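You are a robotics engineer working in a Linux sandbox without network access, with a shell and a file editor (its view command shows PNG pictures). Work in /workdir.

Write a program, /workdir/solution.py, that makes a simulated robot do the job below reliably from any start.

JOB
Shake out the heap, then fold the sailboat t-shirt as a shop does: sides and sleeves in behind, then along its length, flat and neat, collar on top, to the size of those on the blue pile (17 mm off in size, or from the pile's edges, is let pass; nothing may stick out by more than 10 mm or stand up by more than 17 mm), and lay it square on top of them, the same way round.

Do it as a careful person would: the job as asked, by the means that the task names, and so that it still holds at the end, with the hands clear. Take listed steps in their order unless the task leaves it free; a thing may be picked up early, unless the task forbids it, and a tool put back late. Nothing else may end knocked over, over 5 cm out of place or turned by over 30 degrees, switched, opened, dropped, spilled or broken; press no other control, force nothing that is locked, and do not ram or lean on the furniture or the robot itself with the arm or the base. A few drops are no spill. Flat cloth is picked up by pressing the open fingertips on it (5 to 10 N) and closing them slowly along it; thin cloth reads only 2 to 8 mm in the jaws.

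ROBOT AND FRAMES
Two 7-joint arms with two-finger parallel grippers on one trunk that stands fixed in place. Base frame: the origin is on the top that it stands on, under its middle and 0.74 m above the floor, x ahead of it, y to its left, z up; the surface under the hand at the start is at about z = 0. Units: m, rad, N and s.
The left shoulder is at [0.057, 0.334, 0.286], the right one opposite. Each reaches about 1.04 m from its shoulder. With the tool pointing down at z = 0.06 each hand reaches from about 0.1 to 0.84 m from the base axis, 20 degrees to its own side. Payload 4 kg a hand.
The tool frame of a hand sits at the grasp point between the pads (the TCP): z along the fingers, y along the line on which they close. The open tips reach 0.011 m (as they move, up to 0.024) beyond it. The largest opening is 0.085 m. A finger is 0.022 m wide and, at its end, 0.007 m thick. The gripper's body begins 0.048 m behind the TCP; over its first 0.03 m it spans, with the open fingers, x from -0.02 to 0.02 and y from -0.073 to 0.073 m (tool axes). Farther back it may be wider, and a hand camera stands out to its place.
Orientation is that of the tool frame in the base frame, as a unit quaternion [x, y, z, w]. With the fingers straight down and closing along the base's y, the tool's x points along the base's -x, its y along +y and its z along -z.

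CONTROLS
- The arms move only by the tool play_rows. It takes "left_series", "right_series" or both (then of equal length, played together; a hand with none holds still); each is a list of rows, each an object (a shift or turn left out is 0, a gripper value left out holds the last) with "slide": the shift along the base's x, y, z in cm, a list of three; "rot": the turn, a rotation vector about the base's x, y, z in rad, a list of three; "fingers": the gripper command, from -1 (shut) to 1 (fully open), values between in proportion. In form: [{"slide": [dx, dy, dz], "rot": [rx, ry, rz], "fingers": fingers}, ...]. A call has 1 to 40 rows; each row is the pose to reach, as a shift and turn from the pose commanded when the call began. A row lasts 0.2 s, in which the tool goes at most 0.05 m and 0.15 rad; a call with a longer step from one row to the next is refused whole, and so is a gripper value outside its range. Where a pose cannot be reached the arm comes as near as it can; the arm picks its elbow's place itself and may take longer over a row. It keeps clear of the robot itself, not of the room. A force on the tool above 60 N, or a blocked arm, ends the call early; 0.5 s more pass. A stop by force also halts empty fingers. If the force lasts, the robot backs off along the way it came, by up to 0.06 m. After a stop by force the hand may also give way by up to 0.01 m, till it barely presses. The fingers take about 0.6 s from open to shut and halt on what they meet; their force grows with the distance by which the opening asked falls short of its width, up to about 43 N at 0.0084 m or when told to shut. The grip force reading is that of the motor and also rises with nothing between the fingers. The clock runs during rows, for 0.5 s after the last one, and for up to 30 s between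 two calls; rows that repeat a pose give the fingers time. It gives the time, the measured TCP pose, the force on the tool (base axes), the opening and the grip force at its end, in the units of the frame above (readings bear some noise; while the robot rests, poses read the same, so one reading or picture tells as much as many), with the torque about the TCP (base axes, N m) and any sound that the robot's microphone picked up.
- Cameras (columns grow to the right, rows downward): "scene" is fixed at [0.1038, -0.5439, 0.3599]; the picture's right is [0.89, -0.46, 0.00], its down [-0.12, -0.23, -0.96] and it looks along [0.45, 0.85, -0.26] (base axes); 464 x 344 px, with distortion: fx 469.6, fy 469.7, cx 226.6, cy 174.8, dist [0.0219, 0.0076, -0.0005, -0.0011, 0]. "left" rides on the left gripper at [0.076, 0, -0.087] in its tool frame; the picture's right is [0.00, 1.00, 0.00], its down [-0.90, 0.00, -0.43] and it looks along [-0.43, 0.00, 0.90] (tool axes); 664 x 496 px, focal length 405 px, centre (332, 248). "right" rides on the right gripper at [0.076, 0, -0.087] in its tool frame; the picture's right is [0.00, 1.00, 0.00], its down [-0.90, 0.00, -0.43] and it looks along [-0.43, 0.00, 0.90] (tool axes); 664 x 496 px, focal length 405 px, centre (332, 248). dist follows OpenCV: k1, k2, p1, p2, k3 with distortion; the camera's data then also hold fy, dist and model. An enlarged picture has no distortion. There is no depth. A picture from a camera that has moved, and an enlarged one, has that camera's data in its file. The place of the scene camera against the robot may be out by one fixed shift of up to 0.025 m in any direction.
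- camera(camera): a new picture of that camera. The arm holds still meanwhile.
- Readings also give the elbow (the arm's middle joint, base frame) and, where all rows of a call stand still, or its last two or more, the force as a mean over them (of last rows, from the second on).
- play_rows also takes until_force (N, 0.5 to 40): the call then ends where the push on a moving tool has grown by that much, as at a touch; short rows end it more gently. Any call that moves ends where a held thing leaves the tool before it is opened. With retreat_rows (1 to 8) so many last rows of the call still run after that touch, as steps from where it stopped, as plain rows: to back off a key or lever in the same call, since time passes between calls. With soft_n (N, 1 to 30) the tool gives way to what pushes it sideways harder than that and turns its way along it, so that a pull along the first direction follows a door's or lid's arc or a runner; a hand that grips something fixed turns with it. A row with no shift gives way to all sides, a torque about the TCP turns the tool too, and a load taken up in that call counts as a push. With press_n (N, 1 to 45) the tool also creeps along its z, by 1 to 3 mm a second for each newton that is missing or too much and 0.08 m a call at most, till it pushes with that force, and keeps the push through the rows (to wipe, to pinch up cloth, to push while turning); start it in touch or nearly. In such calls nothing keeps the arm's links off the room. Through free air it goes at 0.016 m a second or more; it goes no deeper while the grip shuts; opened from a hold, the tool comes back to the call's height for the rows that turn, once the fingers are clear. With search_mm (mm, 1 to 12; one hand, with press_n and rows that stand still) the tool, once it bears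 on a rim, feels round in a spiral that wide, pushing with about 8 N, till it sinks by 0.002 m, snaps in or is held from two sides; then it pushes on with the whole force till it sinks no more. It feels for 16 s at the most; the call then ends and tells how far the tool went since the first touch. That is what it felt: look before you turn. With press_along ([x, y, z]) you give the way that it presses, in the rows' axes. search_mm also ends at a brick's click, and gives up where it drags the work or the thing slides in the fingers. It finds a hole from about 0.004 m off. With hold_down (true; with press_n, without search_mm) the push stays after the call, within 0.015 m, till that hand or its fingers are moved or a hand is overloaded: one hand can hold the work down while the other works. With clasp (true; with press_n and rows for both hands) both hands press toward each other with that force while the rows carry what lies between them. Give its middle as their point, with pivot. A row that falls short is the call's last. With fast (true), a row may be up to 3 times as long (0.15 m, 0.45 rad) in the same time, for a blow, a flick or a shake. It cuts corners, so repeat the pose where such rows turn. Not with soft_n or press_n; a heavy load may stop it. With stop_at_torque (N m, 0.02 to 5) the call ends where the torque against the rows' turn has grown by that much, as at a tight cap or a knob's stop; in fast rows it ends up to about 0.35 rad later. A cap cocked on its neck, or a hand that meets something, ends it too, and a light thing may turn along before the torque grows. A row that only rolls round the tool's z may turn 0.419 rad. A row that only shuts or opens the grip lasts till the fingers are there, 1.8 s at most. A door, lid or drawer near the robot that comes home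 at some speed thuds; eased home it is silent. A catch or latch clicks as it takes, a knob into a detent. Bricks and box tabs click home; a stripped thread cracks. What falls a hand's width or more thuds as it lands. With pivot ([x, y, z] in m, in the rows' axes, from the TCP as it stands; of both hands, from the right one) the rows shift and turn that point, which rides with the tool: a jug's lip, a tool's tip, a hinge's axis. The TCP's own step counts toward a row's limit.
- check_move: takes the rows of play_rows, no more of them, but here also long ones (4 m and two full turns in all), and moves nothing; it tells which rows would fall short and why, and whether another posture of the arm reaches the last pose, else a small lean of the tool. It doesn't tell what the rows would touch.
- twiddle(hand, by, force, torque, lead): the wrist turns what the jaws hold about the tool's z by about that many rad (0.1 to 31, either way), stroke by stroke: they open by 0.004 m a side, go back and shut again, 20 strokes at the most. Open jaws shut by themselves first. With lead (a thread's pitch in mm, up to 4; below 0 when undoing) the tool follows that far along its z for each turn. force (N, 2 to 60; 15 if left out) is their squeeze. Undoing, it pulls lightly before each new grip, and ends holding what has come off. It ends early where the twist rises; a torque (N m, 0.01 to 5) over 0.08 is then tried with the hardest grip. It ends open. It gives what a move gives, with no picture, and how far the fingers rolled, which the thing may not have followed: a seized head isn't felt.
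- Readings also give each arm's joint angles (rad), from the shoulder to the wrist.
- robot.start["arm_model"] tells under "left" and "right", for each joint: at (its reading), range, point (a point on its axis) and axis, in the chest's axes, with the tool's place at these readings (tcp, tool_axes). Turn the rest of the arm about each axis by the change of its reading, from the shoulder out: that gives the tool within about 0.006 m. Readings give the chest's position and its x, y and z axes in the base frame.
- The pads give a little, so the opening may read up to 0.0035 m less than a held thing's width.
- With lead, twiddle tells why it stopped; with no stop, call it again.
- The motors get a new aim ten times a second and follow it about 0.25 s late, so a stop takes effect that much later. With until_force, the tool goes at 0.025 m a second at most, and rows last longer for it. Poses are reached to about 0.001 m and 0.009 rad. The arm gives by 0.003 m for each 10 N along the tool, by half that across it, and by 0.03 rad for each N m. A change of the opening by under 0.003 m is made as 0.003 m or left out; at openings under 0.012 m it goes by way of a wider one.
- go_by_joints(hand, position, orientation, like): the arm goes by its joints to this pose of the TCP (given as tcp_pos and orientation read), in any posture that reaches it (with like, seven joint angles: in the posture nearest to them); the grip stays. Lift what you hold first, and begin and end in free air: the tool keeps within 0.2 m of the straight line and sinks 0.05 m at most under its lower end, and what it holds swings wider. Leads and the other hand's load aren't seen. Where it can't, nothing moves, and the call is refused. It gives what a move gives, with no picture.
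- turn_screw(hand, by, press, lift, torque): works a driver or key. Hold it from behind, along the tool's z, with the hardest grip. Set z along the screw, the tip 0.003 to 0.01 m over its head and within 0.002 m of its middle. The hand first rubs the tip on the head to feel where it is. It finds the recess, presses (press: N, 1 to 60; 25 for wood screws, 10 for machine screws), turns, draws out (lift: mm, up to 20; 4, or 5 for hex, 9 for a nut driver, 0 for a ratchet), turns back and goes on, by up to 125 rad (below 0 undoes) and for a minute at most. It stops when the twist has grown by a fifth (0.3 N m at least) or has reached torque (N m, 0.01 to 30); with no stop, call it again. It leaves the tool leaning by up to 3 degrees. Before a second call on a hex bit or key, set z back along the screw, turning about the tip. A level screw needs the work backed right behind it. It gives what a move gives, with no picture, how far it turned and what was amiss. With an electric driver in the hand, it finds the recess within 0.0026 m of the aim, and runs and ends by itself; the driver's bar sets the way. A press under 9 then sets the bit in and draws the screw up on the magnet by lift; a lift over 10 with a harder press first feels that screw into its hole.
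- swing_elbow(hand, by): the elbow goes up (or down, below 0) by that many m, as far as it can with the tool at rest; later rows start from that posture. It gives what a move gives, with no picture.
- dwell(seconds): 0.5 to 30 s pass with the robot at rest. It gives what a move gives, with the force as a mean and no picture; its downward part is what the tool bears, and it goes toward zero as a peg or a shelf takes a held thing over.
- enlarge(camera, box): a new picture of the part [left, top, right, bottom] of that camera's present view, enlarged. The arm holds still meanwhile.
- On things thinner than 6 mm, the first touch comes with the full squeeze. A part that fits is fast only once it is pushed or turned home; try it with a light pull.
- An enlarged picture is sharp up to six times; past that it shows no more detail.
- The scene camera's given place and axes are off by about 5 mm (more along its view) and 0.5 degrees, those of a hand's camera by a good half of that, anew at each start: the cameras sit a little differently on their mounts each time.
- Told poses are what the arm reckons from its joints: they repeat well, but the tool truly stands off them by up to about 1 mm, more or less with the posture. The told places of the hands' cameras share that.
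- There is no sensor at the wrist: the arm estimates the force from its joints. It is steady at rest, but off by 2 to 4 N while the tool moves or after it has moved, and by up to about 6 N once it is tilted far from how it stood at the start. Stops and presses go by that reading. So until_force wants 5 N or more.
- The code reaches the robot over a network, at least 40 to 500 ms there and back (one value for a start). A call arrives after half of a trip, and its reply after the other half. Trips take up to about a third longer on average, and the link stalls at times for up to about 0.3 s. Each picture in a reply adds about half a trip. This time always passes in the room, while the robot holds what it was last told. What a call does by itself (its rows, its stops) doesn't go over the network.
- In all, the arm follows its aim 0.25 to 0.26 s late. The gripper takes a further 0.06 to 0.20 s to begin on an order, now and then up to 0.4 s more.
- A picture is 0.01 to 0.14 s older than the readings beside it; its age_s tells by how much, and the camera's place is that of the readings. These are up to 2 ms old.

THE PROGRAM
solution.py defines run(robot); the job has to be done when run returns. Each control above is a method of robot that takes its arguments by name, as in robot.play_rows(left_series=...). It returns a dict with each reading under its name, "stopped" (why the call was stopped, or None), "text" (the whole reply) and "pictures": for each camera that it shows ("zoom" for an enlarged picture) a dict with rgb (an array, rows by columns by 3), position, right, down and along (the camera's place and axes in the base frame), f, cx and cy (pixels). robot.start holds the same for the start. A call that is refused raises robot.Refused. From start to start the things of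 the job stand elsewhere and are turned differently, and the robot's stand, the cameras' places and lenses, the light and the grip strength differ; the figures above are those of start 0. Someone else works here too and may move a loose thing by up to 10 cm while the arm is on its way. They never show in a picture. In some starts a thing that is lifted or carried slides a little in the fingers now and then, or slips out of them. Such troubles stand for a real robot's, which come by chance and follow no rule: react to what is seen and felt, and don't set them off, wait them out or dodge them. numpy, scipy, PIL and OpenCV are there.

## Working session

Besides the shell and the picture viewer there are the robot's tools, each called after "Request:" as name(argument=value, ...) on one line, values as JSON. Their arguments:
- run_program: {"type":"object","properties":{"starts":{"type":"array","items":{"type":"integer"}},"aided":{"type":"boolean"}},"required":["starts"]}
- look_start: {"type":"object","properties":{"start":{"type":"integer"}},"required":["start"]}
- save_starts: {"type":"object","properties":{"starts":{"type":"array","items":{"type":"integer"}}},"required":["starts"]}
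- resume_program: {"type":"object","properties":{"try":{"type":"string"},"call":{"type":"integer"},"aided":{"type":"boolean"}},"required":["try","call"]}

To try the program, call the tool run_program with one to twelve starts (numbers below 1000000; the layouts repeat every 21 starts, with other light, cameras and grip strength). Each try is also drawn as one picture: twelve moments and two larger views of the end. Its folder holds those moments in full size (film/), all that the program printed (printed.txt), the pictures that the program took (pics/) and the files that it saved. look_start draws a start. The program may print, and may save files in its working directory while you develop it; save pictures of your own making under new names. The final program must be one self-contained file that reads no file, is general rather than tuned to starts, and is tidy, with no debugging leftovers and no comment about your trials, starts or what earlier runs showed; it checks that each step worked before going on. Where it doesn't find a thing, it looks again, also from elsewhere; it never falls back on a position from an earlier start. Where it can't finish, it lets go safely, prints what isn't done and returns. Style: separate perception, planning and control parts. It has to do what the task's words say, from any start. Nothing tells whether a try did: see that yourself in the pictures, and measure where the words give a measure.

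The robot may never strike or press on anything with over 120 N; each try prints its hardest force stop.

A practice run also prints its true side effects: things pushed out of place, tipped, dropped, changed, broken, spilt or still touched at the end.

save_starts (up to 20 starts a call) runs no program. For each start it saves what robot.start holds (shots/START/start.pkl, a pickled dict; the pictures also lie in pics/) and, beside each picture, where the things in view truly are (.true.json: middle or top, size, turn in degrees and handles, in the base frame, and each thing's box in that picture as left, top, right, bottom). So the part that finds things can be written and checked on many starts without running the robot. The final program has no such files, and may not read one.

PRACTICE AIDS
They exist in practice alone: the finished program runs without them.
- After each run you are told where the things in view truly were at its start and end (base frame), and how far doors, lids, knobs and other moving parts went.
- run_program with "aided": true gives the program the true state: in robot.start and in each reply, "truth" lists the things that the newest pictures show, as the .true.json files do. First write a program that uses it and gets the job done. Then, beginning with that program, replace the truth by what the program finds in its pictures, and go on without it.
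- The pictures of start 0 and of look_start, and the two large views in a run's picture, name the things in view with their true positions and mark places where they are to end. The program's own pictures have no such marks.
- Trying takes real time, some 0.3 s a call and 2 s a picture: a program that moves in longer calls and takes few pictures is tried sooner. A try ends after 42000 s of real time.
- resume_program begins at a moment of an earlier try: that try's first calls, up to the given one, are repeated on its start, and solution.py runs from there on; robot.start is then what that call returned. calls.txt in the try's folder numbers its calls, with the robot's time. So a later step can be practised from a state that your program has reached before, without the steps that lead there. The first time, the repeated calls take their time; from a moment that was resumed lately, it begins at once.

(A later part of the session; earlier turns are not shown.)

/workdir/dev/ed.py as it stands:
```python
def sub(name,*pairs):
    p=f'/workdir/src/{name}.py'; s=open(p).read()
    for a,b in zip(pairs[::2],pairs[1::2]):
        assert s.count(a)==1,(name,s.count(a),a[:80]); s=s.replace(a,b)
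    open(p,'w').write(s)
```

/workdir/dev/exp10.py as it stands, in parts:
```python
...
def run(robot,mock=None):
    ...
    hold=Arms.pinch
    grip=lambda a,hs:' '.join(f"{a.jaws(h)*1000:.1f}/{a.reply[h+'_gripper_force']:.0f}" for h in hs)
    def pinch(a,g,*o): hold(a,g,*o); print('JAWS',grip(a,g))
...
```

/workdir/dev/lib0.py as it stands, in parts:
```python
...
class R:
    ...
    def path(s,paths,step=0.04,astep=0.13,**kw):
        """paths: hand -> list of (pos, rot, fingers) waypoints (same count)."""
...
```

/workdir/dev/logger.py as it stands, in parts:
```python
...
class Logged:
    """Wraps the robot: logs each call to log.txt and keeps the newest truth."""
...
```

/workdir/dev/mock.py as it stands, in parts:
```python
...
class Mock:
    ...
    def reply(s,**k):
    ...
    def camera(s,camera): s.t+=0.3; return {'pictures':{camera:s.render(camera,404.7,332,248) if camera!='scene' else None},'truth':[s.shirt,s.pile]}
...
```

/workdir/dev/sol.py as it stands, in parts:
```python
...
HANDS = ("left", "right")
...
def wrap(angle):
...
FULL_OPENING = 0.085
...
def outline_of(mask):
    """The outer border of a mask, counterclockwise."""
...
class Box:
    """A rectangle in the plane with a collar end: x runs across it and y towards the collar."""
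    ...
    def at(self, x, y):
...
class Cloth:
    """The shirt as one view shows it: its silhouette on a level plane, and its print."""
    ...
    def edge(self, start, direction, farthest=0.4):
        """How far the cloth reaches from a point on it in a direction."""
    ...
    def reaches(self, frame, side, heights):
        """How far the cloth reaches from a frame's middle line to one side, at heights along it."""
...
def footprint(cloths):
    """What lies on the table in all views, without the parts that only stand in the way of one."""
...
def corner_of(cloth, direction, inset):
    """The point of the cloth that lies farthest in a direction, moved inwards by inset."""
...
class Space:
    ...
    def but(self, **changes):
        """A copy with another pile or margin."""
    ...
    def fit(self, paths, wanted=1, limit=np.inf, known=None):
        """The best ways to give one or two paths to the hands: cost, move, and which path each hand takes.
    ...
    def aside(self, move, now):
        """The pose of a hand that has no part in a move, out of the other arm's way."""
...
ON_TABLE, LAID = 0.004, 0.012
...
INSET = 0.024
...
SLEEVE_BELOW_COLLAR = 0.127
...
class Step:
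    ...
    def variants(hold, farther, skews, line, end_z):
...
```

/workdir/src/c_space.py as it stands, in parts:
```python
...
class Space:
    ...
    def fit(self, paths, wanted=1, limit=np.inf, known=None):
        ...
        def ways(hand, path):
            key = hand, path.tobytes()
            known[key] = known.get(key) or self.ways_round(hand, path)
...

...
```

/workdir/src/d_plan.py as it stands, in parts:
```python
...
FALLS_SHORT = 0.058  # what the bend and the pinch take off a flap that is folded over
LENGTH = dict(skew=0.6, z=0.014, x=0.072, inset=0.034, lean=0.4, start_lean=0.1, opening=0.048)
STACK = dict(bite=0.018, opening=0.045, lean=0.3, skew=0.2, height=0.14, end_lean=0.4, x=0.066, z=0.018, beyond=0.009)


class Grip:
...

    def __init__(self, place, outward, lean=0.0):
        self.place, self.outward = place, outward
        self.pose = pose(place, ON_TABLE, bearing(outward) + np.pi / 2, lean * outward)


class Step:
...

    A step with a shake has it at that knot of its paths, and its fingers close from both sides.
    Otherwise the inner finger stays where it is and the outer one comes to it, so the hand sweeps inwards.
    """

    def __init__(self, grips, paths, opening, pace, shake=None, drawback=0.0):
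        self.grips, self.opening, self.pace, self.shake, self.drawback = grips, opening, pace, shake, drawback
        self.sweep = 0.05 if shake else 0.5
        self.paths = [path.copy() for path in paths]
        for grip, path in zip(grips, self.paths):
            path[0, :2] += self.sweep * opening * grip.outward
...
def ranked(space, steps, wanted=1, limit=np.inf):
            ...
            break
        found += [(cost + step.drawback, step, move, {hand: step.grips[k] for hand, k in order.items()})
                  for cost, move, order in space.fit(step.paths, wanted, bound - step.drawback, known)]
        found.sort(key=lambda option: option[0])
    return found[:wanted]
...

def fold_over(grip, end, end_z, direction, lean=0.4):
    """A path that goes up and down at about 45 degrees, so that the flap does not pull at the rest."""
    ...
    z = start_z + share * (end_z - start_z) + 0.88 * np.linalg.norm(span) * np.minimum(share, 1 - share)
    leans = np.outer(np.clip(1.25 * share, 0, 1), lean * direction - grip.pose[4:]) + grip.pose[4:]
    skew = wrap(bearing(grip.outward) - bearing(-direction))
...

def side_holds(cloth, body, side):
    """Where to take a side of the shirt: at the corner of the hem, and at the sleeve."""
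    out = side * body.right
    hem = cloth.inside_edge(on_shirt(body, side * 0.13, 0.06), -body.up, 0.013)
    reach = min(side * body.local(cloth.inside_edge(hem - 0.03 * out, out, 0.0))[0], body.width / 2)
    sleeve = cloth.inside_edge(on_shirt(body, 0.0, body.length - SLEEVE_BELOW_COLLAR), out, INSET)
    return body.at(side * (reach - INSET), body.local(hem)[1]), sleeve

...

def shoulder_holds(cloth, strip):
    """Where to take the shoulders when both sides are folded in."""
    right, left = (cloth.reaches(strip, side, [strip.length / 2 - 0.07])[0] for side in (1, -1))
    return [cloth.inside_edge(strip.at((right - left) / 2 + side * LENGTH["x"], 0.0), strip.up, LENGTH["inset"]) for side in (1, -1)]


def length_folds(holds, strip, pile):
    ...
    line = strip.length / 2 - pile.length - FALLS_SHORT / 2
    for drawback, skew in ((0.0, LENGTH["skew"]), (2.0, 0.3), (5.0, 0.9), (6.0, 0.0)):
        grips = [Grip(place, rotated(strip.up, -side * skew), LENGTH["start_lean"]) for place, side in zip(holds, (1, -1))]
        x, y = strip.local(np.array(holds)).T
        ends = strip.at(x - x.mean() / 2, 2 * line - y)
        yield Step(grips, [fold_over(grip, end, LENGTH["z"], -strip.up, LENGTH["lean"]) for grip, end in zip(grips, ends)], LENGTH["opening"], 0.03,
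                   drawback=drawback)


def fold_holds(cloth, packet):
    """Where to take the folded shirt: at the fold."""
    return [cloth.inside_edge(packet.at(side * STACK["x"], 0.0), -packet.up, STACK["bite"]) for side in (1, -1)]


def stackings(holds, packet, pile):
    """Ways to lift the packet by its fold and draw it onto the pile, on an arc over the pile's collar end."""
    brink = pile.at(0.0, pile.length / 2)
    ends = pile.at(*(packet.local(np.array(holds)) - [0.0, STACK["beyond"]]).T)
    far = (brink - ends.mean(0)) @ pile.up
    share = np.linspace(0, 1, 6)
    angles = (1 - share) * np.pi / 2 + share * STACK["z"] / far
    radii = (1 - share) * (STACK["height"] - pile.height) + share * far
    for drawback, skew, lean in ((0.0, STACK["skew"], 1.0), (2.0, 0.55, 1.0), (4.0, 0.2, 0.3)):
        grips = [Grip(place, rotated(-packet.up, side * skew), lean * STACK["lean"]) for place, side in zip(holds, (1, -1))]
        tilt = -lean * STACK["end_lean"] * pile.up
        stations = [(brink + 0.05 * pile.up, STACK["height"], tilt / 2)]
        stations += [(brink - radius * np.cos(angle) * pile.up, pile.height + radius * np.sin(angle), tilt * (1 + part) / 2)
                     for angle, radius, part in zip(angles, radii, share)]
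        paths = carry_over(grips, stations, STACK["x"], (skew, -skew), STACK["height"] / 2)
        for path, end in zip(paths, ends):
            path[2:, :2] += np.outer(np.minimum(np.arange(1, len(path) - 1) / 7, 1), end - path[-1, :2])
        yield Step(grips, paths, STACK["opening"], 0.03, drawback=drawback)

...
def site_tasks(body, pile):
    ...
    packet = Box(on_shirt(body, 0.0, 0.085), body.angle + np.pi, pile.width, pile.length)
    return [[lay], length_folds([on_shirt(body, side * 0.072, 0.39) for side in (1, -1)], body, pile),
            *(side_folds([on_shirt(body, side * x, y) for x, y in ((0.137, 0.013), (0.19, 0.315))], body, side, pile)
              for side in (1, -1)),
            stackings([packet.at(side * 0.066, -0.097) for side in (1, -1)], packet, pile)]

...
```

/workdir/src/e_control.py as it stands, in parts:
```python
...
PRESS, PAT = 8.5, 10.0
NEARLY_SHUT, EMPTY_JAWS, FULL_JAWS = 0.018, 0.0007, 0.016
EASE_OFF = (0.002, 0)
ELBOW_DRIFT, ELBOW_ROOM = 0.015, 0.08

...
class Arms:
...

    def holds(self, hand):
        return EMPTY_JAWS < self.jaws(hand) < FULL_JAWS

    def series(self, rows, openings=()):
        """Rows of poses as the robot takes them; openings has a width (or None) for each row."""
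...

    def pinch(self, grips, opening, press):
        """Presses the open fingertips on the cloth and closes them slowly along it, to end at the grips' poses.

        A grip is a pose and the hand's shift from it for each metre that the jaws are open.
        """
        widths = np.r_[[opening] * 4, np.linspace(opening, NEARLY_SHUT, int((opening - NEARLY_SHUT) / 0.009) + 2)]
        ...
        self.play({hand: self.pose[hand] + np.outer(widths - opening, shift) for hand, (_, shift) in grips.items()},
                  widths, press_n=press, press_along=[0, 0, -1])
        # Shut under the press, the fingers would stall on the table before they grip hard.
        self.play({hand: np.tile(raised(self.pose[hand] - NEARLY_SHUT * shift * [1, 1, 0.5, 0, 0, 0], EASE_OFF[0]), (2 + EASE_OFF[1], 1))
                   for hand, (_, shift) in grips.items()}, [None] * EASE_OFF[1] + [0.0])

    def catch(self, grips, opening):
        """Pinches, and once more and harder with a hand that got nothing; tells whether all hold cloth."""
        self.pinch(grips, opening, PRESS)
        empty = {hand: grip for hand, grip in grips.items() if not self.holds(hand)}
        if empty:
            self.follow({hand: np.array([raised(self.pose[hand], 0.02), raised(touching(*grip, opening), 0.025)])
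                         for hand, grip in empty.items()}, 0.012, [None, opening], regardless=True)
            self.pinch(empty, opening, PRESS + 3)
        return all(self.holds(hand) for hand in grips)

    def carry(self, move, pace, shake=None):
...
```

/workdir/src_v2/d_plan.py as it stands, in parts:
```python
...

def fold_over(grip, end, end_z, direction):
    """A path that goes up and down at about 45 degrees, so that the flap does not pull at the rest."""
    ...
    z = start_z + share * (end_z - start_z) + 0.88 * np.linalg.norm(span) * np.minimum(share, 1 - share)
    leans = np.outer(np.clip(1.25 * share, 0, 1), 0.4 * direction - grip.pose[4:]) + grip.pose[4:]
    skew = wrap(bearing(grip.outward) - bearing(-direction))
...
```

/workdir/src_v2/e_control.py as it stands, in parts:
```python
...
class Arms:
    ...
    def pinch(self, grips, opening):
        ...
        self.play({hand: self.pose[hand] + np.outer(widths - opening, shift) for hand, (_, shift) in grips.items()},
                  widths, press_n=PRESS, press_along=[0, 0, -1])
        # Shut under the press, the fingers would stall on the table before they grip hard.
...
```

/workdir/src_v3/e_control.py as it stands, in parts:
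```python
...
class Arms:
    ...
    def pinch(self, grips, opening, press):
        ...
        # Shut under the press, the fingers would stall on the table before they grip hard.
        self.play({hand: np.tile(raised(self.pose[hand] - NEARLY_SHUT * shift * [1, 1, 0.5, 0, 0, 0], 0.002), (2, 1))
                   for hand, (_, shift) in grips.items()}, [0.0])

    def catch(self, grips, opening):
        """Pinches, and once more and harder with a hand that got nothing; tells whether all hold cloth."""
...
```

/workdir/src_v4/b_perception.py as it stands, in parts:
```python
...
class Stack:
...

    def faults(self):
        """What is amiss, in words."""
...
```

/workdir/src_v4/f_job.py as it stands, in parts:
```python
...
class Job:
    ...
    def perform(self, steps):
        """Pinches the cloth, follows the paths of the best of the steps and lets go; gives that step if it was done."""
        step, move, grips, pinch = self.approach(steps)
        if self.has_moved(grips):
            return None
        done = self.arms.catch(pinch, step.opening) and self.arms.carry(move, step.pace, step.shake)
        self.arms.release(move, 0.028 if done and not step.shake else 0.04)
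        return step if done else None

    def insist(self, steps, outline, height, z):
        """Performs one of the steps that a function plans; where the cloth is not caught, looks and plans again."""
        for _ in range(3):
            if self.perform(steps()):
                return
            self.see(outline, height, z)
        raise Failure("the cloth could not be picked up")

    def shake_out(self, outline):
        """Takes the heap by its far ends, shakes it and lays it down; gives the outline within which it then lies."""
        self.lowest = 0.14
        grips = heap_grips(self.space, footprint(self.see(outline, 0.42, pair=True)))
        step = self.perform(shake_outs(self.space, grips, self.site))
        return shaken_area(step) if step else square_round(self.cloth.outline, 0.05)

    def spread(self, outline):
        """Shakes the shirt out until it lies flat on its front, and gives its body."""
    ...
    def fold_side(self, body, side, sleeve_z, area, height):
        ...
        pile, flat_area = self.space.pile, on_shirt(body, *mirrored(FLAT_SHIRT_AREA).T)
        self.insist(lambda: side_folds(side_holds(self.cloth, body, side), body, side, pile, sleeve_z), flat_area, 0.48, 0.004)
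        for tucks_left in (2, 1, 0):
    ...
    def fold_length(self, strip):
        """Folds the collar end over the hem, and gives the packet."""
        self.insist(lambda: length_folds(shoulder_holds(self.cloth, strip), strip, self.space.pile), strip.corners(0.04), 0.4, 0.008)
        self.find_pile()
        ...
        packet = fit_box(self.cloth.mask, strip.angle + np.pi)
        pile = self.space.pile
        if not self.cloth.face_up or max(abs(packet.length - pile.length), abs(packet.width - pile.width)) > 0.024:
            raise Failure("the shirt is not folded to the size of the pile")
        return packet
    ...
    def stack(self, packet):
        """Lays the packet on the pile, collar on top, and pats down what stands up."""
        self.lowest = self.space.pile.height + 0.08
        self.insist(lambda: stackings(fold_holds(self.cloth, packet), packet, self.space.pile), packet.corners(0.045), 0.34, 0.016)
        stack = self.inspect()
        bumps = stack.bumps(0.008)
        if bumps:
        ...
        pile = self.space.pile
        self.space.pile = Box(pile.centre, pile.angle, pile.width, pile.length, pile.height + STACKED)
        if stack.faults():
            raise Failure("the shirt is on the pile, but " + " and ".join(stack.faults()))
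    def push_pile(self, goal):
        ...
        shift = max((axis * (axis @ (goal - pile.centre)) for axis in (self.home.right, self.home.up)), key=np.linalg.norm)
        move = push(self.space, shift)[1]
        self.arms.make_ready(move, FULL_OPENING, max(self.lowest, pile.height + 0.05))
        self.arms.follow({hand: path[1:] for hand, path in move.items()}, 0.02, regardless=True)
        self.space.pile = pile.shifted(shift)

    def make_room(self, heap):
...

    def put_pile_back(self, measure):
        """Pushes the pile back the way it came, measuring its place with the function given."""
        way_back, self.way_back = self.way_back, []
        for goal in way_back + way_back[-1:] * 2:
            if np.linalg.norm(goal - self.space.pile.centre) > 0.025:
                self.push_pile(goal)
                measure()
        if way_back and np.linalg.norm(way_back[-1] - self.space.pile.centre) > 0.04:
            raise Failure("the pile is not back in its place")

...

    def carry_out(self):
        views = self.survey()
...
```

```bash
cd /workdir/dev; cat > /tmp/e2.py <<'E'
from ed import sub
sub('c_space','key = hand, path.tobytes()','key = hand, path.tobytes(), self.side_lean')
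sub('d_plan','''LENGTH = dict(skew=0.6, z=0.014, x=0.072, inset=0.034, lean=0.4, start_lean=0.1, opening=0.048)
STACK = dict(bite=0.018, opening=0.045, lean=0.3, skew=0.2, height=0.14, end_lean=0.4, x=0.066, z=0.018, beyond=0.009)
''','''SHOULDER_X, SHOULDER_INSET = 0.072, 0.034
PACKET_X, PACKET_INSET = 0.066, 0.026
PACKET_LEAN, PACKET_END_LEAN = 0.3, 0.4
PACKET_HANG, PACKET_RELEASE = 0.14, 0.018  # the hands' height over the table on the way, and over the pile at the end
PACKET_BEYOND = 0.009  # what the pinch takes off the packet's length until it is let go
''',
'''    def __init__(self, place, outward, lean=0.0):
        self.place, self.outward = place, outward
        self.pose = pose(place, ON_TABLE, bearing(outward) + np.pi / 2, lean * outward)
''','''    def __init__(self, place, outward, lean=0.0, ground=0.0):
        self.place, self.outward = place, outward
        self.pose = pose(place, ground + ON_TABLE, bearing(outward) + np.pi / 2, lean * outward)
''',
'''    Otherwise the inner finger stays where it is and the outer one comes to it, so the hand sweeps inwards.
    """

    def __init__(self, grips, paths, opening, pace, shake=None, drawback=0.0):
        self.grips, self.opening, self.pace, self.shake, self.drawback = grips, opening, pace, shake, drawback
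''','''    Otherwise the inner finger stays where it is and the outer one comes to it, so the hand sweeps inwards.
    The pinch may lean sideways by side_lean, and has to catch cloth of at least that thickness.
    """

    def __init__(self, grips, paths, opening, pace, shake=None, drawback=0.0, side_lean=0.6, thickness=0.0007):
        self.grips, self.opening, self.pace, self.shake, self.drawback = grips, opening, pace, shake, drawback
        self.side_lean, self.thickness = side_lean, thickness
''',
'''        found += [(cost + step.drawback, step, move, {hand: step.grips[k] for hand, k in order.items()})
                  for cost, move, order in space.fit(step.paths, wanted, bound - step.drawback, known)]
''','''        fits = space.but(side_lean=step.side_lean).fit(step.paths, wanted, bound - step.drawback, known)
        found += [(cost + step.drawback, step, move, {hand: step.grips[k] for hand, k in order.items()})
                  for cost, move, order in fits]
''',
'''def side_holds(cloth, body, side):
    """Where to take a side of the shirt: at the corner of the hem, and at the sleeve."""
    out = side * body.right
''','''def side_holds(cloth, body, side, deeper):
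    """Where to take a side of the shirt: at the corner of the hem, and at the sleeve."""
    out, inset = side * body.right, INSET + deeper
''',
'''body.length - SLEEVE_BELOW_COLLAR), out, INSET)
    return body.at(side * (reach - INSET), body.local(hem)[1]), sleeve''','''body.length - SLEEVE_BELOW_COLLAR), out, inset)
    return body.at(side * (reach - inset), body.local(hem)[1]), sleeve''',
'''def shoulder_holds(cloth, strip):''','''def shoulder_holds(cloth, strip, deeper):''',
'''    return [cloth.inside_edge(strip.at((right - left) / 2 + side * LENGTH["x"], 0.0), strip.up, LENGTH["inset"]) for side in (1, -1)]
''','''    return [cloth.inside_edge(strip.at((right - left) / 2 + side * SHOULDER_X, 0.0), strip.up, SHOULDER_INSET + deeper)
            for side in (1, -1)]
''',
'''((0.0, LENGTH["skew"]), (2.0, 0.3)''','''((0.0, 0.6), (2.0, 0.3)''',
'''-side * skew), LENGTH["start_lean"])''','''-side * skew), 0.1)''',
'''        yield Step(grips, [fold_over(grip, end, LENGTH["z"], -strip.up, LENGTH["lean"]) for grip, end in zip(grips, ends)], LENGTH["opening"], 0.03,
                   drawback=drawback)
''','''        paths = [fold_over(grip, end, 0.014, -strip.up) for grip, end in zip(grips, ends)]
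        yield Step(grips, paths, 0.048, 0.03, drawback=drawback)
''',
'''def fold_over(grip, end, end_z, direction, lean=0.4):''','''def fold_over(grip, end, end_z, direction):''',
'''lean * direction - grip.pose[4:])''','''0.4 * direction - grip.pose[4:])''',
'''def fold_holds(cloth, packet):
    """Where to take the folded shirt: at the fold."""
    return [cloth.inside_edge(packet.at(side * STACK["x"], 0.0), -packet.up, STACK["bite"]) for side in (1, -1)]
''','''def fold_holds(cloth, packet, deeper):
    """Where to take the folded shirt: at the fold."""
    return [cloth.inside_edge(packet.at(side * PACKET_X, 0.0), -packet.up, PACKET_INSET + deeper) for side in (1, -1)]
''',
'''def stackings(holds, packet, pile):
    """Ways to lift the packet by its fold and draw it onto the pile, on an arc over the pile's collar end."""''',
'''def stackings(holds, packet, pile, ground=0.0):
    """Ways to lift the packet by its fold and draw it onto the pile, on an arc over the pile's collar end."""''',
'STACK["beyond"]','PACKET_BEYOND','STACK["z"]','PACKET_RELEASE','(STACK["height"] - pile.height)','(PACKET_HANG - pile.height)',
'''    for drawback, skew, lean in ((0.0, STACK["skew"], 1.0), (2.0, 0.55, 1.0), (4.0, 0.2, 0.3)):
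        grips = [Grip(place, rotated(-packet.up, side * skew), lean * STACK["lean"]) for place, side in zip(holds, (1, -1))]
        tilt = -lean * STACK["end_lean"] * pile.up
        stations = [(brink + 0.05 * pile.up, STACK["height"], tilt / 2)]
''','''    for drawback, skew, side_lean, lean in ((0, 0.2, 0.15, 1), (2, 0.37, 0.15, 1), (5, 0.55, 0.15, 1), (8, 0.2, 0.4, 1),
                                            (10, 0.2, 0.15, 0.4), (12, 0.45, 0.4, 1)):
        grips = [Grip(place, rotated(-packet.up, side * skew), lean * PACKET_LEAN, ground) for place, side in zip(holds, (1, -1))]
        tilt = -lean * PACKET_END_LEAN * pile.up
        stations = [(brink + 0.05 * pile.up, PACKET_HANG, tilt / 2)]
''',
'''STACK["x"], (skew, -skew), STACK["height"] / 2)''','''PACKET_X, (skew, -skew), (PACKET_HANG + ground) / 2)''',
'''        yield Step(grips, paths, STACK["opening"], 0.03, drawback=drawback)''','''        yield Step(grips, paths, PACKET_INSET + 0.028, 0.03, drawback=drawback, side_lean=side_lean, thickness=0.002)''',
'''side * 0.072, 0.39)''','''side * SHOULDER_X, 0.39)''',
'''packet.at(side * 0.066, -0.097)''','''packet.at(side * PACKET_X, PACKET_INSET - pile.length / 2)''')
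sub('e_control','''NEARLY_SHUT, EMPTY_JAWS, FULL_JAWS = 0.018, 0.0007, 0.016
EASE_OFF = (0.002, 0)
''','''NEARLY_SHUT, FULL_JAWS = 0.018, 0.016
''',
'''    def holds(self, hand):
        return EMPTY_JAWS < self.jaws(hand) < FULL_JAWS

''','',
'''    def pinch(self, grips, opening, press):
        """Presses the open fingertips on the cloth and closes them slowly along it, to end at the grips' poses.

        A grip is a pose and the hand's shift from it for each metre that the jaws are open.
''','''    def pinch(self, grips, opening, thickness):
        """Presses the open fingertips on the cloth and closes them slowly along it; tells whether all hold enough.

        A grip is the pose to end at, and the hand's shift from it for each metre that the jaws are open.
''',
'press_n=press, press_along','press_n=PRESS, press_along',
'''        self.play({hand: np.tile(raised(self.pose[hand] - NEARLY_SHUT * shift * [1, 1, 0.5, 0, 0, 0], EASE_OFF[0]), (2 + EASE_OFF[1], 1))
                   for hand, (_, shift) in grips.items()}, [None] * EASE_OFF[1] + [0.0])

    def catch(self, grips, opening):
        """Pinches, and once more and harder with a hand that got nothing; tells whether all hold cloth."""
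        self.pinch(grips, opening, PRESS)
        empty = {hand: grip for hand, grip in grips.items() if not self.holds(hand)}
        if empty:
            self.follow({hand: np.array([raised(self.pose[hand], 0.02), raised(touching(*grip, opening), 0.025)])
                         for hand, grip in empty.items()}, 0.012, [None, opening], regardless=True)
            self.pinch(empty, opening, PRESS + 3)
        return all(self.holds(hand) for hand in grips)
''','''        self.play({hand: np.tile(raised(self.pose[hand] - NEARLY_SHUT * shift * [1, 1, 0.5, 0, 0, 0], 0.002), (2, 1))
                   for hand, (_, shift) in grips.items()}, [0.0])
        return all(thickness < self.jaws(hand) < FULL_JAWS for hand in grips)
''')
sub('b_perception','''    def faults(self):''','''    def lies_off(self):
        """Whether an edge is near or past what is let pass, and would be better with the shirt laid anew."""
        return np.abs(self.overhang).max() > 0.014 and np.abs(np.diff(self.overhang.reshape(2, 2))).max() > 0.014

    def faults(self):''')
sub('f_job','''        step, move, grips, pinch = self.approach(steps)
        if self.has_moved(grips):
            return None
        done = self.arms.catch(pinch, step.opening) and self.arms.carry(move, step.pace, step.shake)
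        self.arms.release(move, 0.028 if done and not step.shake else 0.04)
        return step if done else None

    def insist(self, steps, outline, height, z):
        """Performs one of the steps that a function plans; where the cloth is not caught, looks and plans again."""
        for _ in range(3):
            if self.perform(steps()):
                return
''','''        step, move, grips, pinch = self.approach(steps)
        if self.has_moved(grips):
            return None
        try:
            done = self.arms.pinch(pinch, step.opening, step.thickness) and self.arms.carry(move, step.pace, step.shake)
        except Blocked as trouble:
            self.back_off(trouble)
            return None
        self.arms.release(move, 0.028 if done and not step.shake else 0.04)
        return step if done else None

    def back_off(self, trouble):
        """Lets go after a move was blocked, and keeps more room from then on."""
        print(f"Backing off: {trouble}.")
        self.arms.let_go()
        self.space.margin = min(self.space.margin + 0.01, 0.04)

    def insist(self, steps, outline, height, z):
        """Performs one of the steps that a function plans; where that fails, looks and plans again with a deeper grip."""
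        for deeper in (0.0, 0.005, 0.01):
            if self.perform(steps(deeper)):
                return
''',
'''lambda: side_folds(side_holds(self.cloth, body, side), body, side, pile, sleeve_z), flat_area, 0.48, 0.004)''',
'''lambda deeper: side_folds(side_holds(self.cloth, body, side, deeper), body, side, pile, sleeve_z),
                    flat_area, 0.48, 0.004)''',
'''lambda: length_folds(shoulder_holds(self.cloth, strip), strip, self.space.pile), strip.corners(0.04), 0.4, 0.008)''',
'''lambda deeper: length_folds(shoulder_holds(self.cloth, strip, deeper), strip, self.space.pile),
                    strip.corners(0.04), 0.4, 0.008)''',
'''        self.lowest = self.space.pile.height + 0.08
        self.insist(lambda: stackings(fold_holds(self.cloth, packet), packet, self.space.pile), packet.corners(0.045), 0.34, 0.016)
        stack = self.inspect()
''','''        def steps(angle, deeper, ground=0.0):
            box = fit_box(self.cloth.mask, angle)
            return stackings(fold_holds(self.cloth, box, deeper), box, pile, ground)

        pile = self.space.pile
        self.lowest = pile.height + 0.08
        self.insist(lambda deeper: steps(packet.angle, deeper), packet.corners(0.045), 0.34, 0.016)
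        stack = self.inspect()
        for deeper in (0.0, 0.005):
            if stack.lies_off() and stack.cloth.face_up:
                self.cloth = stack.cloth
                self.perform(steps(pile.angle, deeper, pile.height))
                stack = self.inspect()
''',
'''        pile = self.space.pile
        self.space.pile = Box(pile.centre, pile.angle, pile.width, pile.length, pile.height + STACKED)
''','''        self.space.pile = Box(pile.centre, pile.angle, pile.width, pile.length, pile.height + STACKED)
''',
'''        move = push(self.space, shift)[1]
        self.arms.make_ready(move, FULL_OPENING, max(self.lowest, pile.height + 0.05))
        self.arms.follow({hand: path[1:] for hand, path in move.items()}, 0.02, regardless=True)
        self.space.pile = pile.shifted(shift)
''','''        for _, move in pushes(self.space, shift)[:5]:
            with contextlib.suppress(Blocked):
                self.arms.make_ready(move, FULL_OPENING, max(self.lowest, pile.height + 0.05))
                if not self.arms.shortfalls(move).any():
                    break
        else:
            raise Blocked("the arms cannot push the pile")
        try:
            self.arms.follow({hand: path[1:] for hand, path in move.items()}, 0.02, regardless=True)
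        except Blocked as trouble:
            self.back_off(trouble)
        self.space.pile = pile.shifted(shift)
''')
E
PYTHONPATH=. python /tmp/e2.py && python build.py && sed -n '/def let_go/,$p' ../src/e_control.py; cat build.py; (python t26.py 0 1 3 4 6 7 8 9 11 12 13 > /tmp/a1.txt 2>&1 & python t26.py 17 18 19 5 20 > /tmp/a2.txt 2>&1; wait); cat /tmp/a1.txt /tmp/a2.txt
```

```text
    def let_go(self):
        """Sets down whatever the hands hold, and lifts them clear."""
        def level(z):
            return {hand: np.r_[here[:2], z, here[3:]][None] for hand, here in self.pose.items()}

        holding = [hand for hand in HANDS if self.jaws(hand) < 0.015]
        with contextlib.suppress(Failure, self.robot.Refused):
            if holding:
                self.follow({hand: level(min(self.pose[hand][2], 0.09))[hand] for hand in holding})
        self.play({hand: np.tile(self.pose[hand], (2, 1)) for hand in HANDS}, [0.04])
        with contextlib.suppress(Failure, self.robot.Refused):
            self.follow({hand: level(max(self.pose[hand][2], 0.18))[hand] for hand in HANDS})
import glob,sys
def source(): return ''.join(open(f).read() for f in sorted(glob.glob('/workdir/src/[a-z]_*.py')))
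if __name__=='__main__':
    open('/workdir/dev/sol.py','w').write(source())
0 11 [0. 0.]:46 [-0.05  0.  ]:41 [-0.15 -0.05]:14 [-0.15 -0.05]:14 route [array([-0.15,  0.  ]), array([ 0.  , -0.05])] cpu 64
     [ 0.38 -0.09] 100 clear 25 48 6(d0 24,9,32) 2(d0 37,30,18) 1(d0 45,28,128) 2(d2 44,24,128) 2(d0 19,30,20)
1 2 [0. 0.]:47 route [] cpu 10
     [ 0.31 -0.1 ] 90 clear 14 -5 7(d0 18,10,21) 4(d0 32,24,22) 9(d7 39,22,64) 11(d7 7,19,49) 3(d0 18,21,20)
3 1 [0. 0.]:17 route [] cpu 17
     [ 0.48 -0.11] 100 clear 26 40 8(d0 18,15,25) 4(d0 43,45,17) 2(d0 46,23,124) 0(d0 54,40,127) 3(d0 32,22,18)
4 7 [0. 0.]:45 [-0.15 -0.05]:22 [-0.15 -0.05]:18 route [array([-0.15,  0.  ]), array([ 0.  , -0.05])] cpu 63
     [ 0.37 -0.09] 90 clear 26 18 7(d0 13,14,21) 2(d0 21,24,31) 4(d2 35,20,51) 3(d0 32,11,43) 3(d0 24,26,21)
6 1 [0. 0.]:90 route [] cpu 23
     [ 0.31 -0.1 ] 90 clear 14 -23 22(d0 6,10,20) 3(d0 33,19,22) 17(d9 16,24,78) 11(d7 7,19,49) 19(d5 11,33,13)
7 1 [0. 0.]:17 route [] cpu 13
     [ 0.41 -0.12] 350 clear 32 12 6(d0 21,20,79) 6(d0 33,20,22) 0(d0 45,50,32) 1(d0 33,51,38) 4(d0 27,19,20)
8 1 [0. 0.]:26 route [] cpu 17
     [ 0.44 -0.13] 350 clear 38 0 6(d0 18,20,79) 6(d0 37,21,22) 0(d0 29,54,35) 2(d2 48,27,43) 7(d2 20,24,24)
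9 1 [0. 0.]:30 route [] cpu 16
     [ 0.41 -0.13] 350 clear 22 3 5(d0 16,21,79) 6(d0 25,21,21) 0(d0 21,50,28) 1(d0 21,51,31) 12(d5 15,31,19)
11 1 [0. 0.]:24 route [] cpu 19
     [ 0.39 -0.1 ] 100 clear 21 21 6(d0 20,8,31) 2(d0 24,32,22) 8(d4 34,22,195) 2(d2 46,23,128) 3(d0 23,21,23)
12 1 [0. 0.]:17 route [] cpu 28
     [ 0.41 -0.12] 90 clear 26 98 9(d0 25,13,17) 2(d0 27,28,22) 1(d0 44,24,80) 1(d0 51,15,38) 4(d0 33,28,20)
13 1 [0. 0.]:29 route [] cpu 12
     [ 0.37 -0.11] 100 clear 18 44 9(d0 22,5,36) 3(d0 23,23,24) 1(d0 46,34,119) 9(d7 23,12,38) 2(d0 19,25,20)
17 1 [0. 0.]:12 route [] cpu 49
     [0.42 0.14] 330 clear 36 15 2(d0 20,22,92) 3(d0 21,25,25) 1(d0 26,28,103) 5(d2 23,24,25) 2(d0 22,24,25)
18 1 [0. 0.]:16 route [] cpu 23
     [ 0.45 -0.11] 90 clear 29 42 7(d0 21,14,15) 2(d0 19,37,34) 1(d0 40,23,80) 1(d0 53,41,58) 5(d0 34,23,20)
19 1 [0. 0.]:55 route [] cpu 27
     [ 0.39 -0.06] 40 clear 23 -28 5(d0 12,20,26) 4(d0 2,22,22) 3(d2 35,33,105) 8(d2 1,32,116) 21(d5 21,12,11)
5 19 [0. 0.]:296 [0.05 0.  ]:165 [0.05 0.1 ]:128 [ 0.1 -0.1]:98 [ 0.1  -0.05]:53 [ 0.1  -0.05]:53 route [array([ 0.  , -0.05]), array([0.1, 0. ])] cpu 136
     [ 0.43 -0.16] 40 clear 13 -27 2(d0 21,24,19) 3(d0 31,22,27) 14(d7 16,31,30) 7(d0 6,19,114) 7(d0 10,23,26)
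20 32 [0. 0.]:318 [-0.05  0.  ]:278 [0.1 0. ]:225 [-0.1  0. ]:219 [0.15 0.  ]:102 [0.2 0. ]:58 [0.2 0. ]:58 route [array([0.2, 0. ])] cpu 187
     [ 0.39 -0.17] 40 clear 27 -8 1(d0 19,20,48) 6(d0 22,13,22) 10(d7 20,24,41) 10(d7 27,22,56) 24(d2 2,22,6)
```

```bash
cd /workdir/dev; cat > /tmp/e3.py <<'E'
from ed import sub
s=open('/workdir/src/f_job.py').read(); i=s.index('    def carry_out(self):')
s=s[:i]+'''    def fold_and_stack(self):
        views = self.survey()
        self.find_pile(views)
        cloths = [Cloth(view, self.table, self.space.pile) for view in views]
        outline = self.whereabouts(cloths)
        heap = footprint(cloths)
        self.make_room(outline_of(heap) if heap.any() else dense(outline))
        self.stack(self.fold(outline))


def run(robot):
    job, undone = Job(robot), []
    for part in (job.fold_and_stack, job.put_pile_back):
        try:
            part()
        except (Failure, robot.Refused) as trouble:
            job.arms.let_go()
            undone.append(str(trouble))
    print(f"Not done: {'; '.join(undone)}." if undone else "The shirt lies folded on the pile.")
'''
open('/workdir/src/f_job.py','w').write(s)
sub('f_job','''    def put_pile_back(self, measure):
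        """Pushes the pile back the way it came, measuring its place with the function given."""
        way_back, self.way_back = self.way_back, []
        for goal in way_back + way_back[-1:] * 2:
            if np.linalg.norm(goal - self.space.pile.centre) > 0.025:
                self.push_pile(goal)
                measure()
        if way_back and np.linalg.norm(way_back[-1] - self.space.pile.centre) > 0.04:
''','''    def put_pile_back(self):
        """Pushes the pile back the way it came, if it was pushed aside."""
        for goal in self.way_back + self.way_back[-1:] * 2:
            if np.linalg.norm(goal - self.space.pile.centre) > 0.025:
                self.push_pile(goal)
                if self.space.pile.height > self.home.height + STACKED / 2:
                    self.find_stack()
                else:
                    self.find_pile()
        if self.way_back and np.linalg.norm(self.home.centre - self.space.pile.centre) > 0.04:
''')
sub('e_control','''        def level(z):
            return {hand: np.r_[here[:2], z, here[3:]][None] for hand, here in self.pose.items()}

        holding = [hand for hand in HANDS if self.jaws(hand) < 0.015]
        with contextlib.suppress(Failure, self.robot.Refused):
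            if holding:
                self.follow({hand: level(min(self.pose[hand][2], 0.09))[hand] for hand in holding})
        self.play({hand: np.tile(self.pose[hand], (2, 1)) for hand in HANDS}, [0.04])
        with contextlib.suppress(Failure, self.robot.Refused):
            self.follow({hand: level(max(self.pose[hand][2], 0.18))[hand] for hand in HANDS})
''','''        def to_heights(hands, lowest, highest):
            rises = {hand: np.clip(self.pose[hand][2], lowest, highest) - self.pose[hand][2] for hand in hands}
            if any(rises.values()):
                with contextlib.suppress(Failure, self.robot.Refused):
                    self.follow({hand: raised(self.pose[hand][None], rise) for hand, rise in rises.items()})

        holding = [hand for hand in HANDS if self.jaws(hand) < FULL_JAWS]
        to_heights(holding, -np.inf, 0.09)
        if holding:
            self.play({hand: np.tile(self.pose[hand], (2, 1)) for hand in holding}, [0.04])
        to_heights(HANDS, 0.18, np.inf)
''')
E
PYTHONPATH=. python /tmp/e3.py && python build.py; cat > exp11.py <<'E'
from xp import *
import sol
V={}
def pile_truth(job,label):
    if not job.r.start.get('truth'): return
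    o=job.r.truth or []; print('PT',label,sorted({(t['name'][:4],*t['centre'],t.get('yaw',0),t.get('top_z',0)) for t in o}))
class X(Job):
    def see(s,*a,**k):
        o=Job.see(s,*a,**k); state(s.r,'see'); c=o[0]; print('SEEN',s.r.n,c.whole,round(c.area,4),c.face_up); return o
    def find_pile(s,*a):
        Job.find_pile(s,*a); p=s.space.pile; pile_truth(s,'pile')
        print('PILE',s.r.n,p.centre,round(p.angle,3),*np.round([p.width,p.length,p.height],4))
    def approach(s,steps):
        o=Job.approach(s,steps); st,move,grips,_=o
        print('PLAN',s.r.n,round(st.drawback,1),{h:(p[0],p[-1],round(np.abs(p[:,4:]).max(),2)) for h,p in move.items()}); return o
    def has_moved(s,grips):
        o=Job.has_moved(s,grips)
        if o: print('MOVED')
        return o
    def perform(s,steps):
        o=Job.perform(s,steps); print('DID',bool(o),s.r.n,time.strftime('%X')); return o
    def spread(s,o):
        print('SITE',s.site.centre,s.site.angle); b=Job.spread(s,o); print('BODY',s.site.local(b.centre),wrap(b.angle-s.site.angle),b.width,b.length); s.body=b; return b
    def fold_sides(s,b):
        o=Job.fold_sides(s,b); print('STRIP',b.local(o.centre),wrap(o.angle-b.angle),o.width,o.length,[s.cloth.reaches(b,q,np.linspace(-0.19,0.15,7)) for q in(1,-1)]); return o
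    def fold_length(s,st):
        try: return Job.fold_length(s,st)
        finally:
            o=fit_box(s.cloth.mask,st.angle+np.pi); print('PACKET',st.local(o.centre),wrap(o.angle-st.angle-np.pi),o.width,o.length)
    def make_room(s,heap):
        t=time.time(); Job.make_room(s,heap); print('ROOM',len(s.way_back),s.home.local(s.space.pile.centre),'heap',len(heap),round(time.time()-t))
    def push_pile(s,goal):
        print('PUSH',s.r.n,s.home.local(s.space.pile.centre),s.home.local(goal)); Job.push_pile(s,goal)
    def find_stack(s):
        Job.find_stack(s); print('FOUND',s.r.n,s.home.local(s.space.pile.centre),round(wrap(s.space.pile.angle-s.home.angle),3)); pile_truth(s,'stack')
    def inspect(s):
        o=Job.inspect(s); state(s.r,'inspect'); print('STACK',s.r.n,o.overhang,round(o.top,3),round(o.rise.max(),3),o.faults()); s.r.camera(camera='scene'); return o
def run(robot,mock=None):
    if mock is None: sys.stdout=open('log.txt','w',buffering=1)
    n=mock if mock is not None else int(os.getcwd().split('start')[-1])
    import variants; v=variants.V.get(n,{}); print('V',n,v,time.strftime('%X'))
    r=logger.Logged(robot); r._shirt=[t for t in robot.start['truth'] if 'sail' in t['name']][0] if robot.start.get('truth') else {}
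    for k,x in v.items():
        if k.isupper(): assert hasattr(sol,k); setattr(sol,k,x)
    X.r=r; X.v=v; sol.Job=X
    flat=sol.lies_flat
    def lies(c,b):
        o=flat(c,b); print('FLAT',o,round(b.width,3),round(b.length,3),np.array([c.edge(b.at(x,0.0),b.up)-b.length/2 for x in(-0.11,0.11)]),[c.reaches(b,q,(0.0,0.06,0.12)) for q in(1,-1)]); return o
    sol.lies_flat=lies
    tk=sol.tucks
    def tucks(c,b,side,half): print('TUCK',side,b.local(corner_of(c,side*b.right,0))); return tk(c,b,side,half)
    sol.tucks=tucks
    hold=Arms.pinch
    grip=lambda a,hs:' '.join(f"{a.jaws(h)*1000:.1f}/{a.reply[h+'_gripper_force']:.0f}" for h in hs)
    def pinch(a,g,*o): ok=hold(a,g,*o); print('JAWS',grip(a,g)); return ok
    Arms.pinch=pinch
    rel=Arms.release
    def release(a,*x): print('HELD',grip(a,HANDS)); rel(a,*x)
    Arms.release=release
    if hasattr(variants,'patch'): variants.patch(sol,X,v)
    sol.run(r); print('done',time.strftime('%X'))
E
cat > variants.py <<'E'
import numpy as np
A,B,C=({'PACKET_INSET':x} for x in(0.024,0.028,0.032))
V={315:A,316:B,318:dict(B,off=(0.022,0)),319:C,320:B,321:B,322:dict(A,off=(0,0.024)),323:B,324:C,328:dict(B,off=(-0.01,-0.02)),334:B,335:B}
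def patch(sol,X,v):
    if 'off' in v:
        keep,stack=sol.stackings,X.stack
        def st(job,packet):
            sol.stackings=lambda h,p,pile,ground=0.0:keep(h,p,pile if ground else pile.shifted(pile.at(*v['off'])-pile.centre),ground)
            stack(job,packet)
        X.stack=st
E
sed -i 's/exp10/exp11/g' ../solution.py; (for s in 315 316 318 320 323; do python t16.py exp11 $s; done > /tmp/a1.txt 2>&1 & for s in 321 334 335; do python t16.py exp11 $s; done > /tmp/a2.txt 2>&1; wait); cat /tmp/a1.txt /tmp/a2.txt
```

```text
315 t 290 worst -0.003 cpu 104.4 ROOM 2 [-0.15 -0.05] heap 290 83 SITE [ 0.38 -0.09] 1.7453292519943295 The shirt lies folded on the pile. db 8.8 0.0 1.8 0.0 0.0 0 mock 0
316 t 224 worst -0.011 cpu 47.2 ROOM 0 [0. 0.] heap 278 13 SITE [ 0.32 -0.11] 1.7453292519943295 The shirt lies folded on the pile. db 42.3 0.0 6.8 8.6 0.0 0 mock 4
318 t 202 worst -0.02 cpu 32.9 ROOM 0 [0. 0.] heap 282 14 SITE [ 0.47 -0.11] 1.7453292519943295 The shirt lies folded on the pile. db 3.9 0.0 0.0 0.0 0.0 0 mock 2
320 t 301 worst -0.03 cpu 164.7 ROOM 2 [ 0.1  -0.05] heap 274 147 SITE [ 0.43 -0.16] 0.6981317007977318 The shirt lies folded on the pile. db 3.0 0.0 0.0 6.8 0.0 0 mock 26
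323 t 212 worst 0.002 cpu 30.7 ROOM 0 [0. 0.] heap 239 18 SITE [ 0.43 -0.13] 6.1086523819801535 The shirt lies folded on the pile. db 2.7 0.0 1.8 0.0 0.0 0 mock 0
321 t 264 worst -0.004 cpu 67.9 ROOM 0 [0. 0.] heap 270 21 SITE [ 0.31 -0.1 ] 1.5707963267948966 The shirt lies folded on the pile. db 36.6 2.1 6.8 8.6 0.0 5 mock 0
334 t 208 worst -0.017 cpu 43.6 ROOM 0 [0. 0.] heap 268 25 SITE [ 0.39 -0.06] 0.6981317007977318 The shirt lies folded on the pile. db 3.3 0.0 1.8 1.8 0.0 5 mock 4
335 t 286 worst -0.01 cpu 223.2 ROOM 1 [0.2 0. ] heap 247 204 SITE [ 0.39 -0.17] 0.6981317007977318 The shirt lies folded on the pile. db 2.4 0.0 6.8 6.8 0.0 2 mock 1
```

```bash
cd /workdir/dev; grep -B2 -A1 "MOCK" /tmp/mock320.txt | cut -c1-250 | head -40; grep -B2 "MOCK" /tmp/mock318.txt | cut -c1-250 | head
```

```text
V 320 {'PACKET_INSET': 0.028} 21:58:18
#1 check_move n=9 {} real=0 t=None
  MOCK tight -0.012 0 {'left': (array([0.54, 0.  , 0.28]), np.float64(0.058)), 'right': (array([ 0.32, -0.44,  0.28]), np.float64(-0.012))}
  MOCK tight -0.012 1 {'left': (array([0.53, 0.02, 0.27]), np.float64(0.054)), 'right': (array([ 0.32, -0.44,  0.28]), np.float64(-0.012))}
  MOCK tight -0.012 2 {'left': (array([0.52, 0.04, 0.27]), np.float64(0.05)), 'right': (array([ 0.32, -0.44,  0.28]), np.float64(-0.012))}
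  MOCK tight -0.012 3 {'left': (array([0.52, 0.06, 0.27]), np.float64(0.047)), 'right': (array([ 0.32, -0.44,  0.28]), np.float64(-0.012))}
  MOCK tight -0.012 4 {'left': (array([0.51, 0.07, 0.26]), np.float64(0.044)), 'right': (array([ 0.32, -0.44,  0.28]), np.float64(-0.012))}
  MOCK tight -0.012 5 {'left': (array([0.51, 0.09, 0.26]), np.float64(0.041)), 'right': (array([ 0.32, -0.44,  0.28]), np.float64(-0.012))}
  MOCK tight -0.012 6 {'left': (array([0.5 , 0.11, 0.26]), np.float64(0.038)), 'right': (array([ 0.32, -0.44,  0.28]), np.float64(-0.012))}
  MOCK tight -0.012 7 {'left': (array([0.49, 0.12, 0.25]), np.float64(0.035)), 'right': (array([ 0.32, -0.44,  0.28]), np.float64(-0.012))}
  MOCK tight -0.012 8 {'left': (array([0.49, 0.14, 0.25]), np.float64(0.032)), 'right': (array([ 0.32, -0.44,  0.28]), np.float64(-0.012))}
#2 play_rows n=9 {} real=0 t=2.8 l:[0.487, 0.141, 0.248] w=0.0850 g=10 F=[0, 0, 0] q=[0.4, 0.4, 0.0, 1.5, 0.0, 1.2, 1.5] e=[0.22, 0.26, 0.67] r:[0.324, -0.436, 0.281] w=0.0850 g=10 F=[0, 0, 0] q=[-0.4, -0.0, -0.0, 2.0, -0.0, 1.2, -2.8] e=[0.05, -0.33
#3 check_move n=8 {} real=0 t=None
  MOCK tight -0.012 0 {'left': (array([0.48, 0.16, 0.24]), np.float64(0.03)), 'right': (array([ 0.32, -0.44,  0.28]), np.float64(-0.012))}
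  MOCK tight -0.012 1 {'left': (array([0.47, 0.18, 0.24]), np.float64(0.028)), 'right': (array([ 0.32, -0.44,  0.28]), np.float64(-0.012))}
  MOCK tight -0.012 2 {'left': (array([0.47, 0.19, 0.24]), np.float64(0.026)), 'right': (array([ 0.32, -0.44,  0.28]), np.float64(-0.012))}
  MOCK tight -0.012 3 {'left': (array([0.46, 0.21, 0.23]), np.float64(0.024)), 'right': (array([ 0.32, -0.44,  0.28]), np.float64(-0.012))}
  MOCK tight -0.012 4 {'left': (array([0.46, 0.23, 0.23]), np.float64(0.022)), 'right': (array([ 0.32, -0.44,  0.28]), np.float64(-0.012))}
  MOCK tight -0.012 5 {'left': (array([0.45, 0.24, 0.23]), np.float64(0.02)), 'right': (array([ 0.32, -0.44,  0.28]), np.float64(-0.012))}
  MOCK tight -0.012 6 {'left': (array([0.44, 0.26, 0.22]), np.float64(0.018)), 'right': (array([ 0.32, -0.44,  0.28]), np.float64(-0.012))}
  MOCK tight -0.012 7 {'left': (array([0.44, 0.28, 0.22]), np.float64(0.017)), 'right': (array([ 0.32, -0.44,  0.28]), np.float64(-0.012))}
#4 play_rows n=8 {} real=0 t=5.3 l:[0.437, 0.278, 0.219] w=0.0850 g=10 F=[0, 0, 0] q=[0.1, 0.3, 0.0, 1.8, 0.0, 1.0, 0.6] e=[0.17, 0.31, 0.69] r:[0.324, -0.436, 0.281] w=0.0850 g=10 F=[0, 0, 0] q=[-0.4, -0.0, -0.0, 2.0, -0.0, 1.2, -2.8] e=[0.05, -0.33
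#5 check_move n=6 {} real=0 t=None
  MOCK tight -0.012 0 {'left': (array([0.43, 0.3 , 0.22]), np.float64(0.016)), 'right': (array([ 0.32, -0.44,  0.28]), np.float64(-0.012))}
  MOCK tight -0.012 1 {'left': (array([0.42, 0.31, 0.21]), np.float64(0.015)), 'right': (array([ 0.32, -0.44,  0.28]), np.float64(-0.012))}
  MOCK tight -0.012 2 {'left': (array([0.42, 0.33, 0.21]), np.float64(0.014)), 'right': (array([ 0.32, -0.44,  0.28]), np.float64(-0.012))}
  MOCK tight -0.012 3 {'left': (array([0.41, 0.35, 0.2 ]), np.float64(0.013)), 'right': (array([ 0.32, -0.44,  0.28]), np.float64(-0.012))}
  MOCK tight -0.012 4 {'left': (array([0.41, 0.36, 0.2 ]), np.float64(0.012)), 'right': (array([ 0.32, -0.44,  0.28]), np.float64(-0.012))}
  MOCK tight -0.012 5 {'left': (array([0.4 , 0.38, 0.2 ]), np.float64(0.012)), 'right': (array([ 0.32, -0.44,  0.28]), np.float64(-0.012))}
#6 play_rows n=6 {} real=0 t=7.5 l:[0.399, 0.38, 0.198] w=0.0850 g=10 F=[0, 0, 0] q=[-0.1, 0.2, 0.0, 2.0, 0.0, 0.9, 0.1] e=[0.15, 0.34, 0.7] r:[0.324, -0.436, 0.281] w=0.0850 g=10 F=[0, 0, 0] q=[-0.4, -0.0, -0.0, 2.0, -0.0, 1.2, -2.8] e=[0.05, -0.33,
#7 check_move n=1 {} real=0 t=None
  MOCK tight -0.012 0 {'left': (array([0.39, 0.4 , 0.19]), np.float64(0.012)), 'right': (array([ 0.32, -0.44,  0.28]), np.float64(-0.012))}
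#8 play_rows n=1 {} real=0 t=8.6 l:[0.393, 0.398, 0.194] w=0.0850 g=10 F=[0, 0, 0] q=[-0.2, 0.2, 0.0, 2.0, 0.0, 0.9, 0.0] e=[0.15, 0.35, 0.7] r:[0.324, -0.436, 0.281] w=0.0850 g=10 F=[0, 0, 0] q=[-0.4, -0.0, -0.0, 2.0, -0.0, 1.2, -2.8] e=[0.05, -0.33
--
#174 play_rows n=20 {} real=0 t=242.3 l:[0.382, -0.059, 0.155] w=0.0560 g=10 F=[0, 0, 0] q=[0.7, 0.5, 0.0, 1.7, -0.3, 0.8, -2.4] e=[0.22, 0.18, 0.65] r:[0.452, -0.229, 0.2] w=0.0560 g=10 F=[0, 0, 0] q=[0.3, 0.5, 0.0, 1.5, 0.0, 1.4, -0.7] e=[0.27, -0.
#175 check_move n=7 {} real=0 t=None
  MOCK tight -0.03 4 {'left': (array([ 0.37, -0.11,  0.14]), np.float64(-0.03)), 'right': (array([ 0.47, -0.23,  0.14]), np.float64(0.054))}
  MOCK tight -0.02 5 {'left': (array([ 0.37, -0.11,  0.11]), np.float64(-0.02)), 'right': (array([ 0.47, -0.23,  0.11]), np.float64(0.059))}
#176 play_rows n=7 {} real=0 t=244.7 l:[0.37, -0.112, 0.078] w=0.0560 g=10 F=[0, 0, 0] q=[0.8, 0.7, 0.0, 1.7, -0.5, 0.6, -2.9] e=[0.25, 0.13, 0.6] r:[0.465, -0.225, 0.078] w=0.0560 g=10 F=[0, 0, 0] q=[0.3, 0.7, 0.0, 1.6, 0.1, 1.1, -1.4] e=[0.33, -0.2
#116 play_rows n=24 {} real=0 t=154.5 l:[0.429, -0.358, 0.034] w=0.0050 g=10 F=[0, 0, 0] q=[1.2, 1.2, 0.0, 0.9, 0.6, 0.8, 1.9] e=[0.19, -0.04, 0.45] r:[0.588, -0.344, 0.037] w=0.0050 g=10 F=[0, 0, 0] q=[-0.2, 1.0, 0.0, 1.2, -0.2, 1.2, 1.0] e=[0.41, -
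HELD 5.0/10 5.0/10
  MOCK tight -0.011 4 {'left': (array([ 0.41, -0.35,  0.08]), np.float64(0.07)), 'right': (array([ 0.59, -0.34,  0.09]), np.float64(0.08))}
--
DID True 117 21:58:15
#118 check_move n=21 {} real=0 t=None
  MOCK tight -0.02 0 {'left': (array([ 0.41, -0.35,  0.1 ]), np.float64(0.069)), 'right': (array([ 0.59, -0.34,  0.1 ]), np.float64(0.078))}
```

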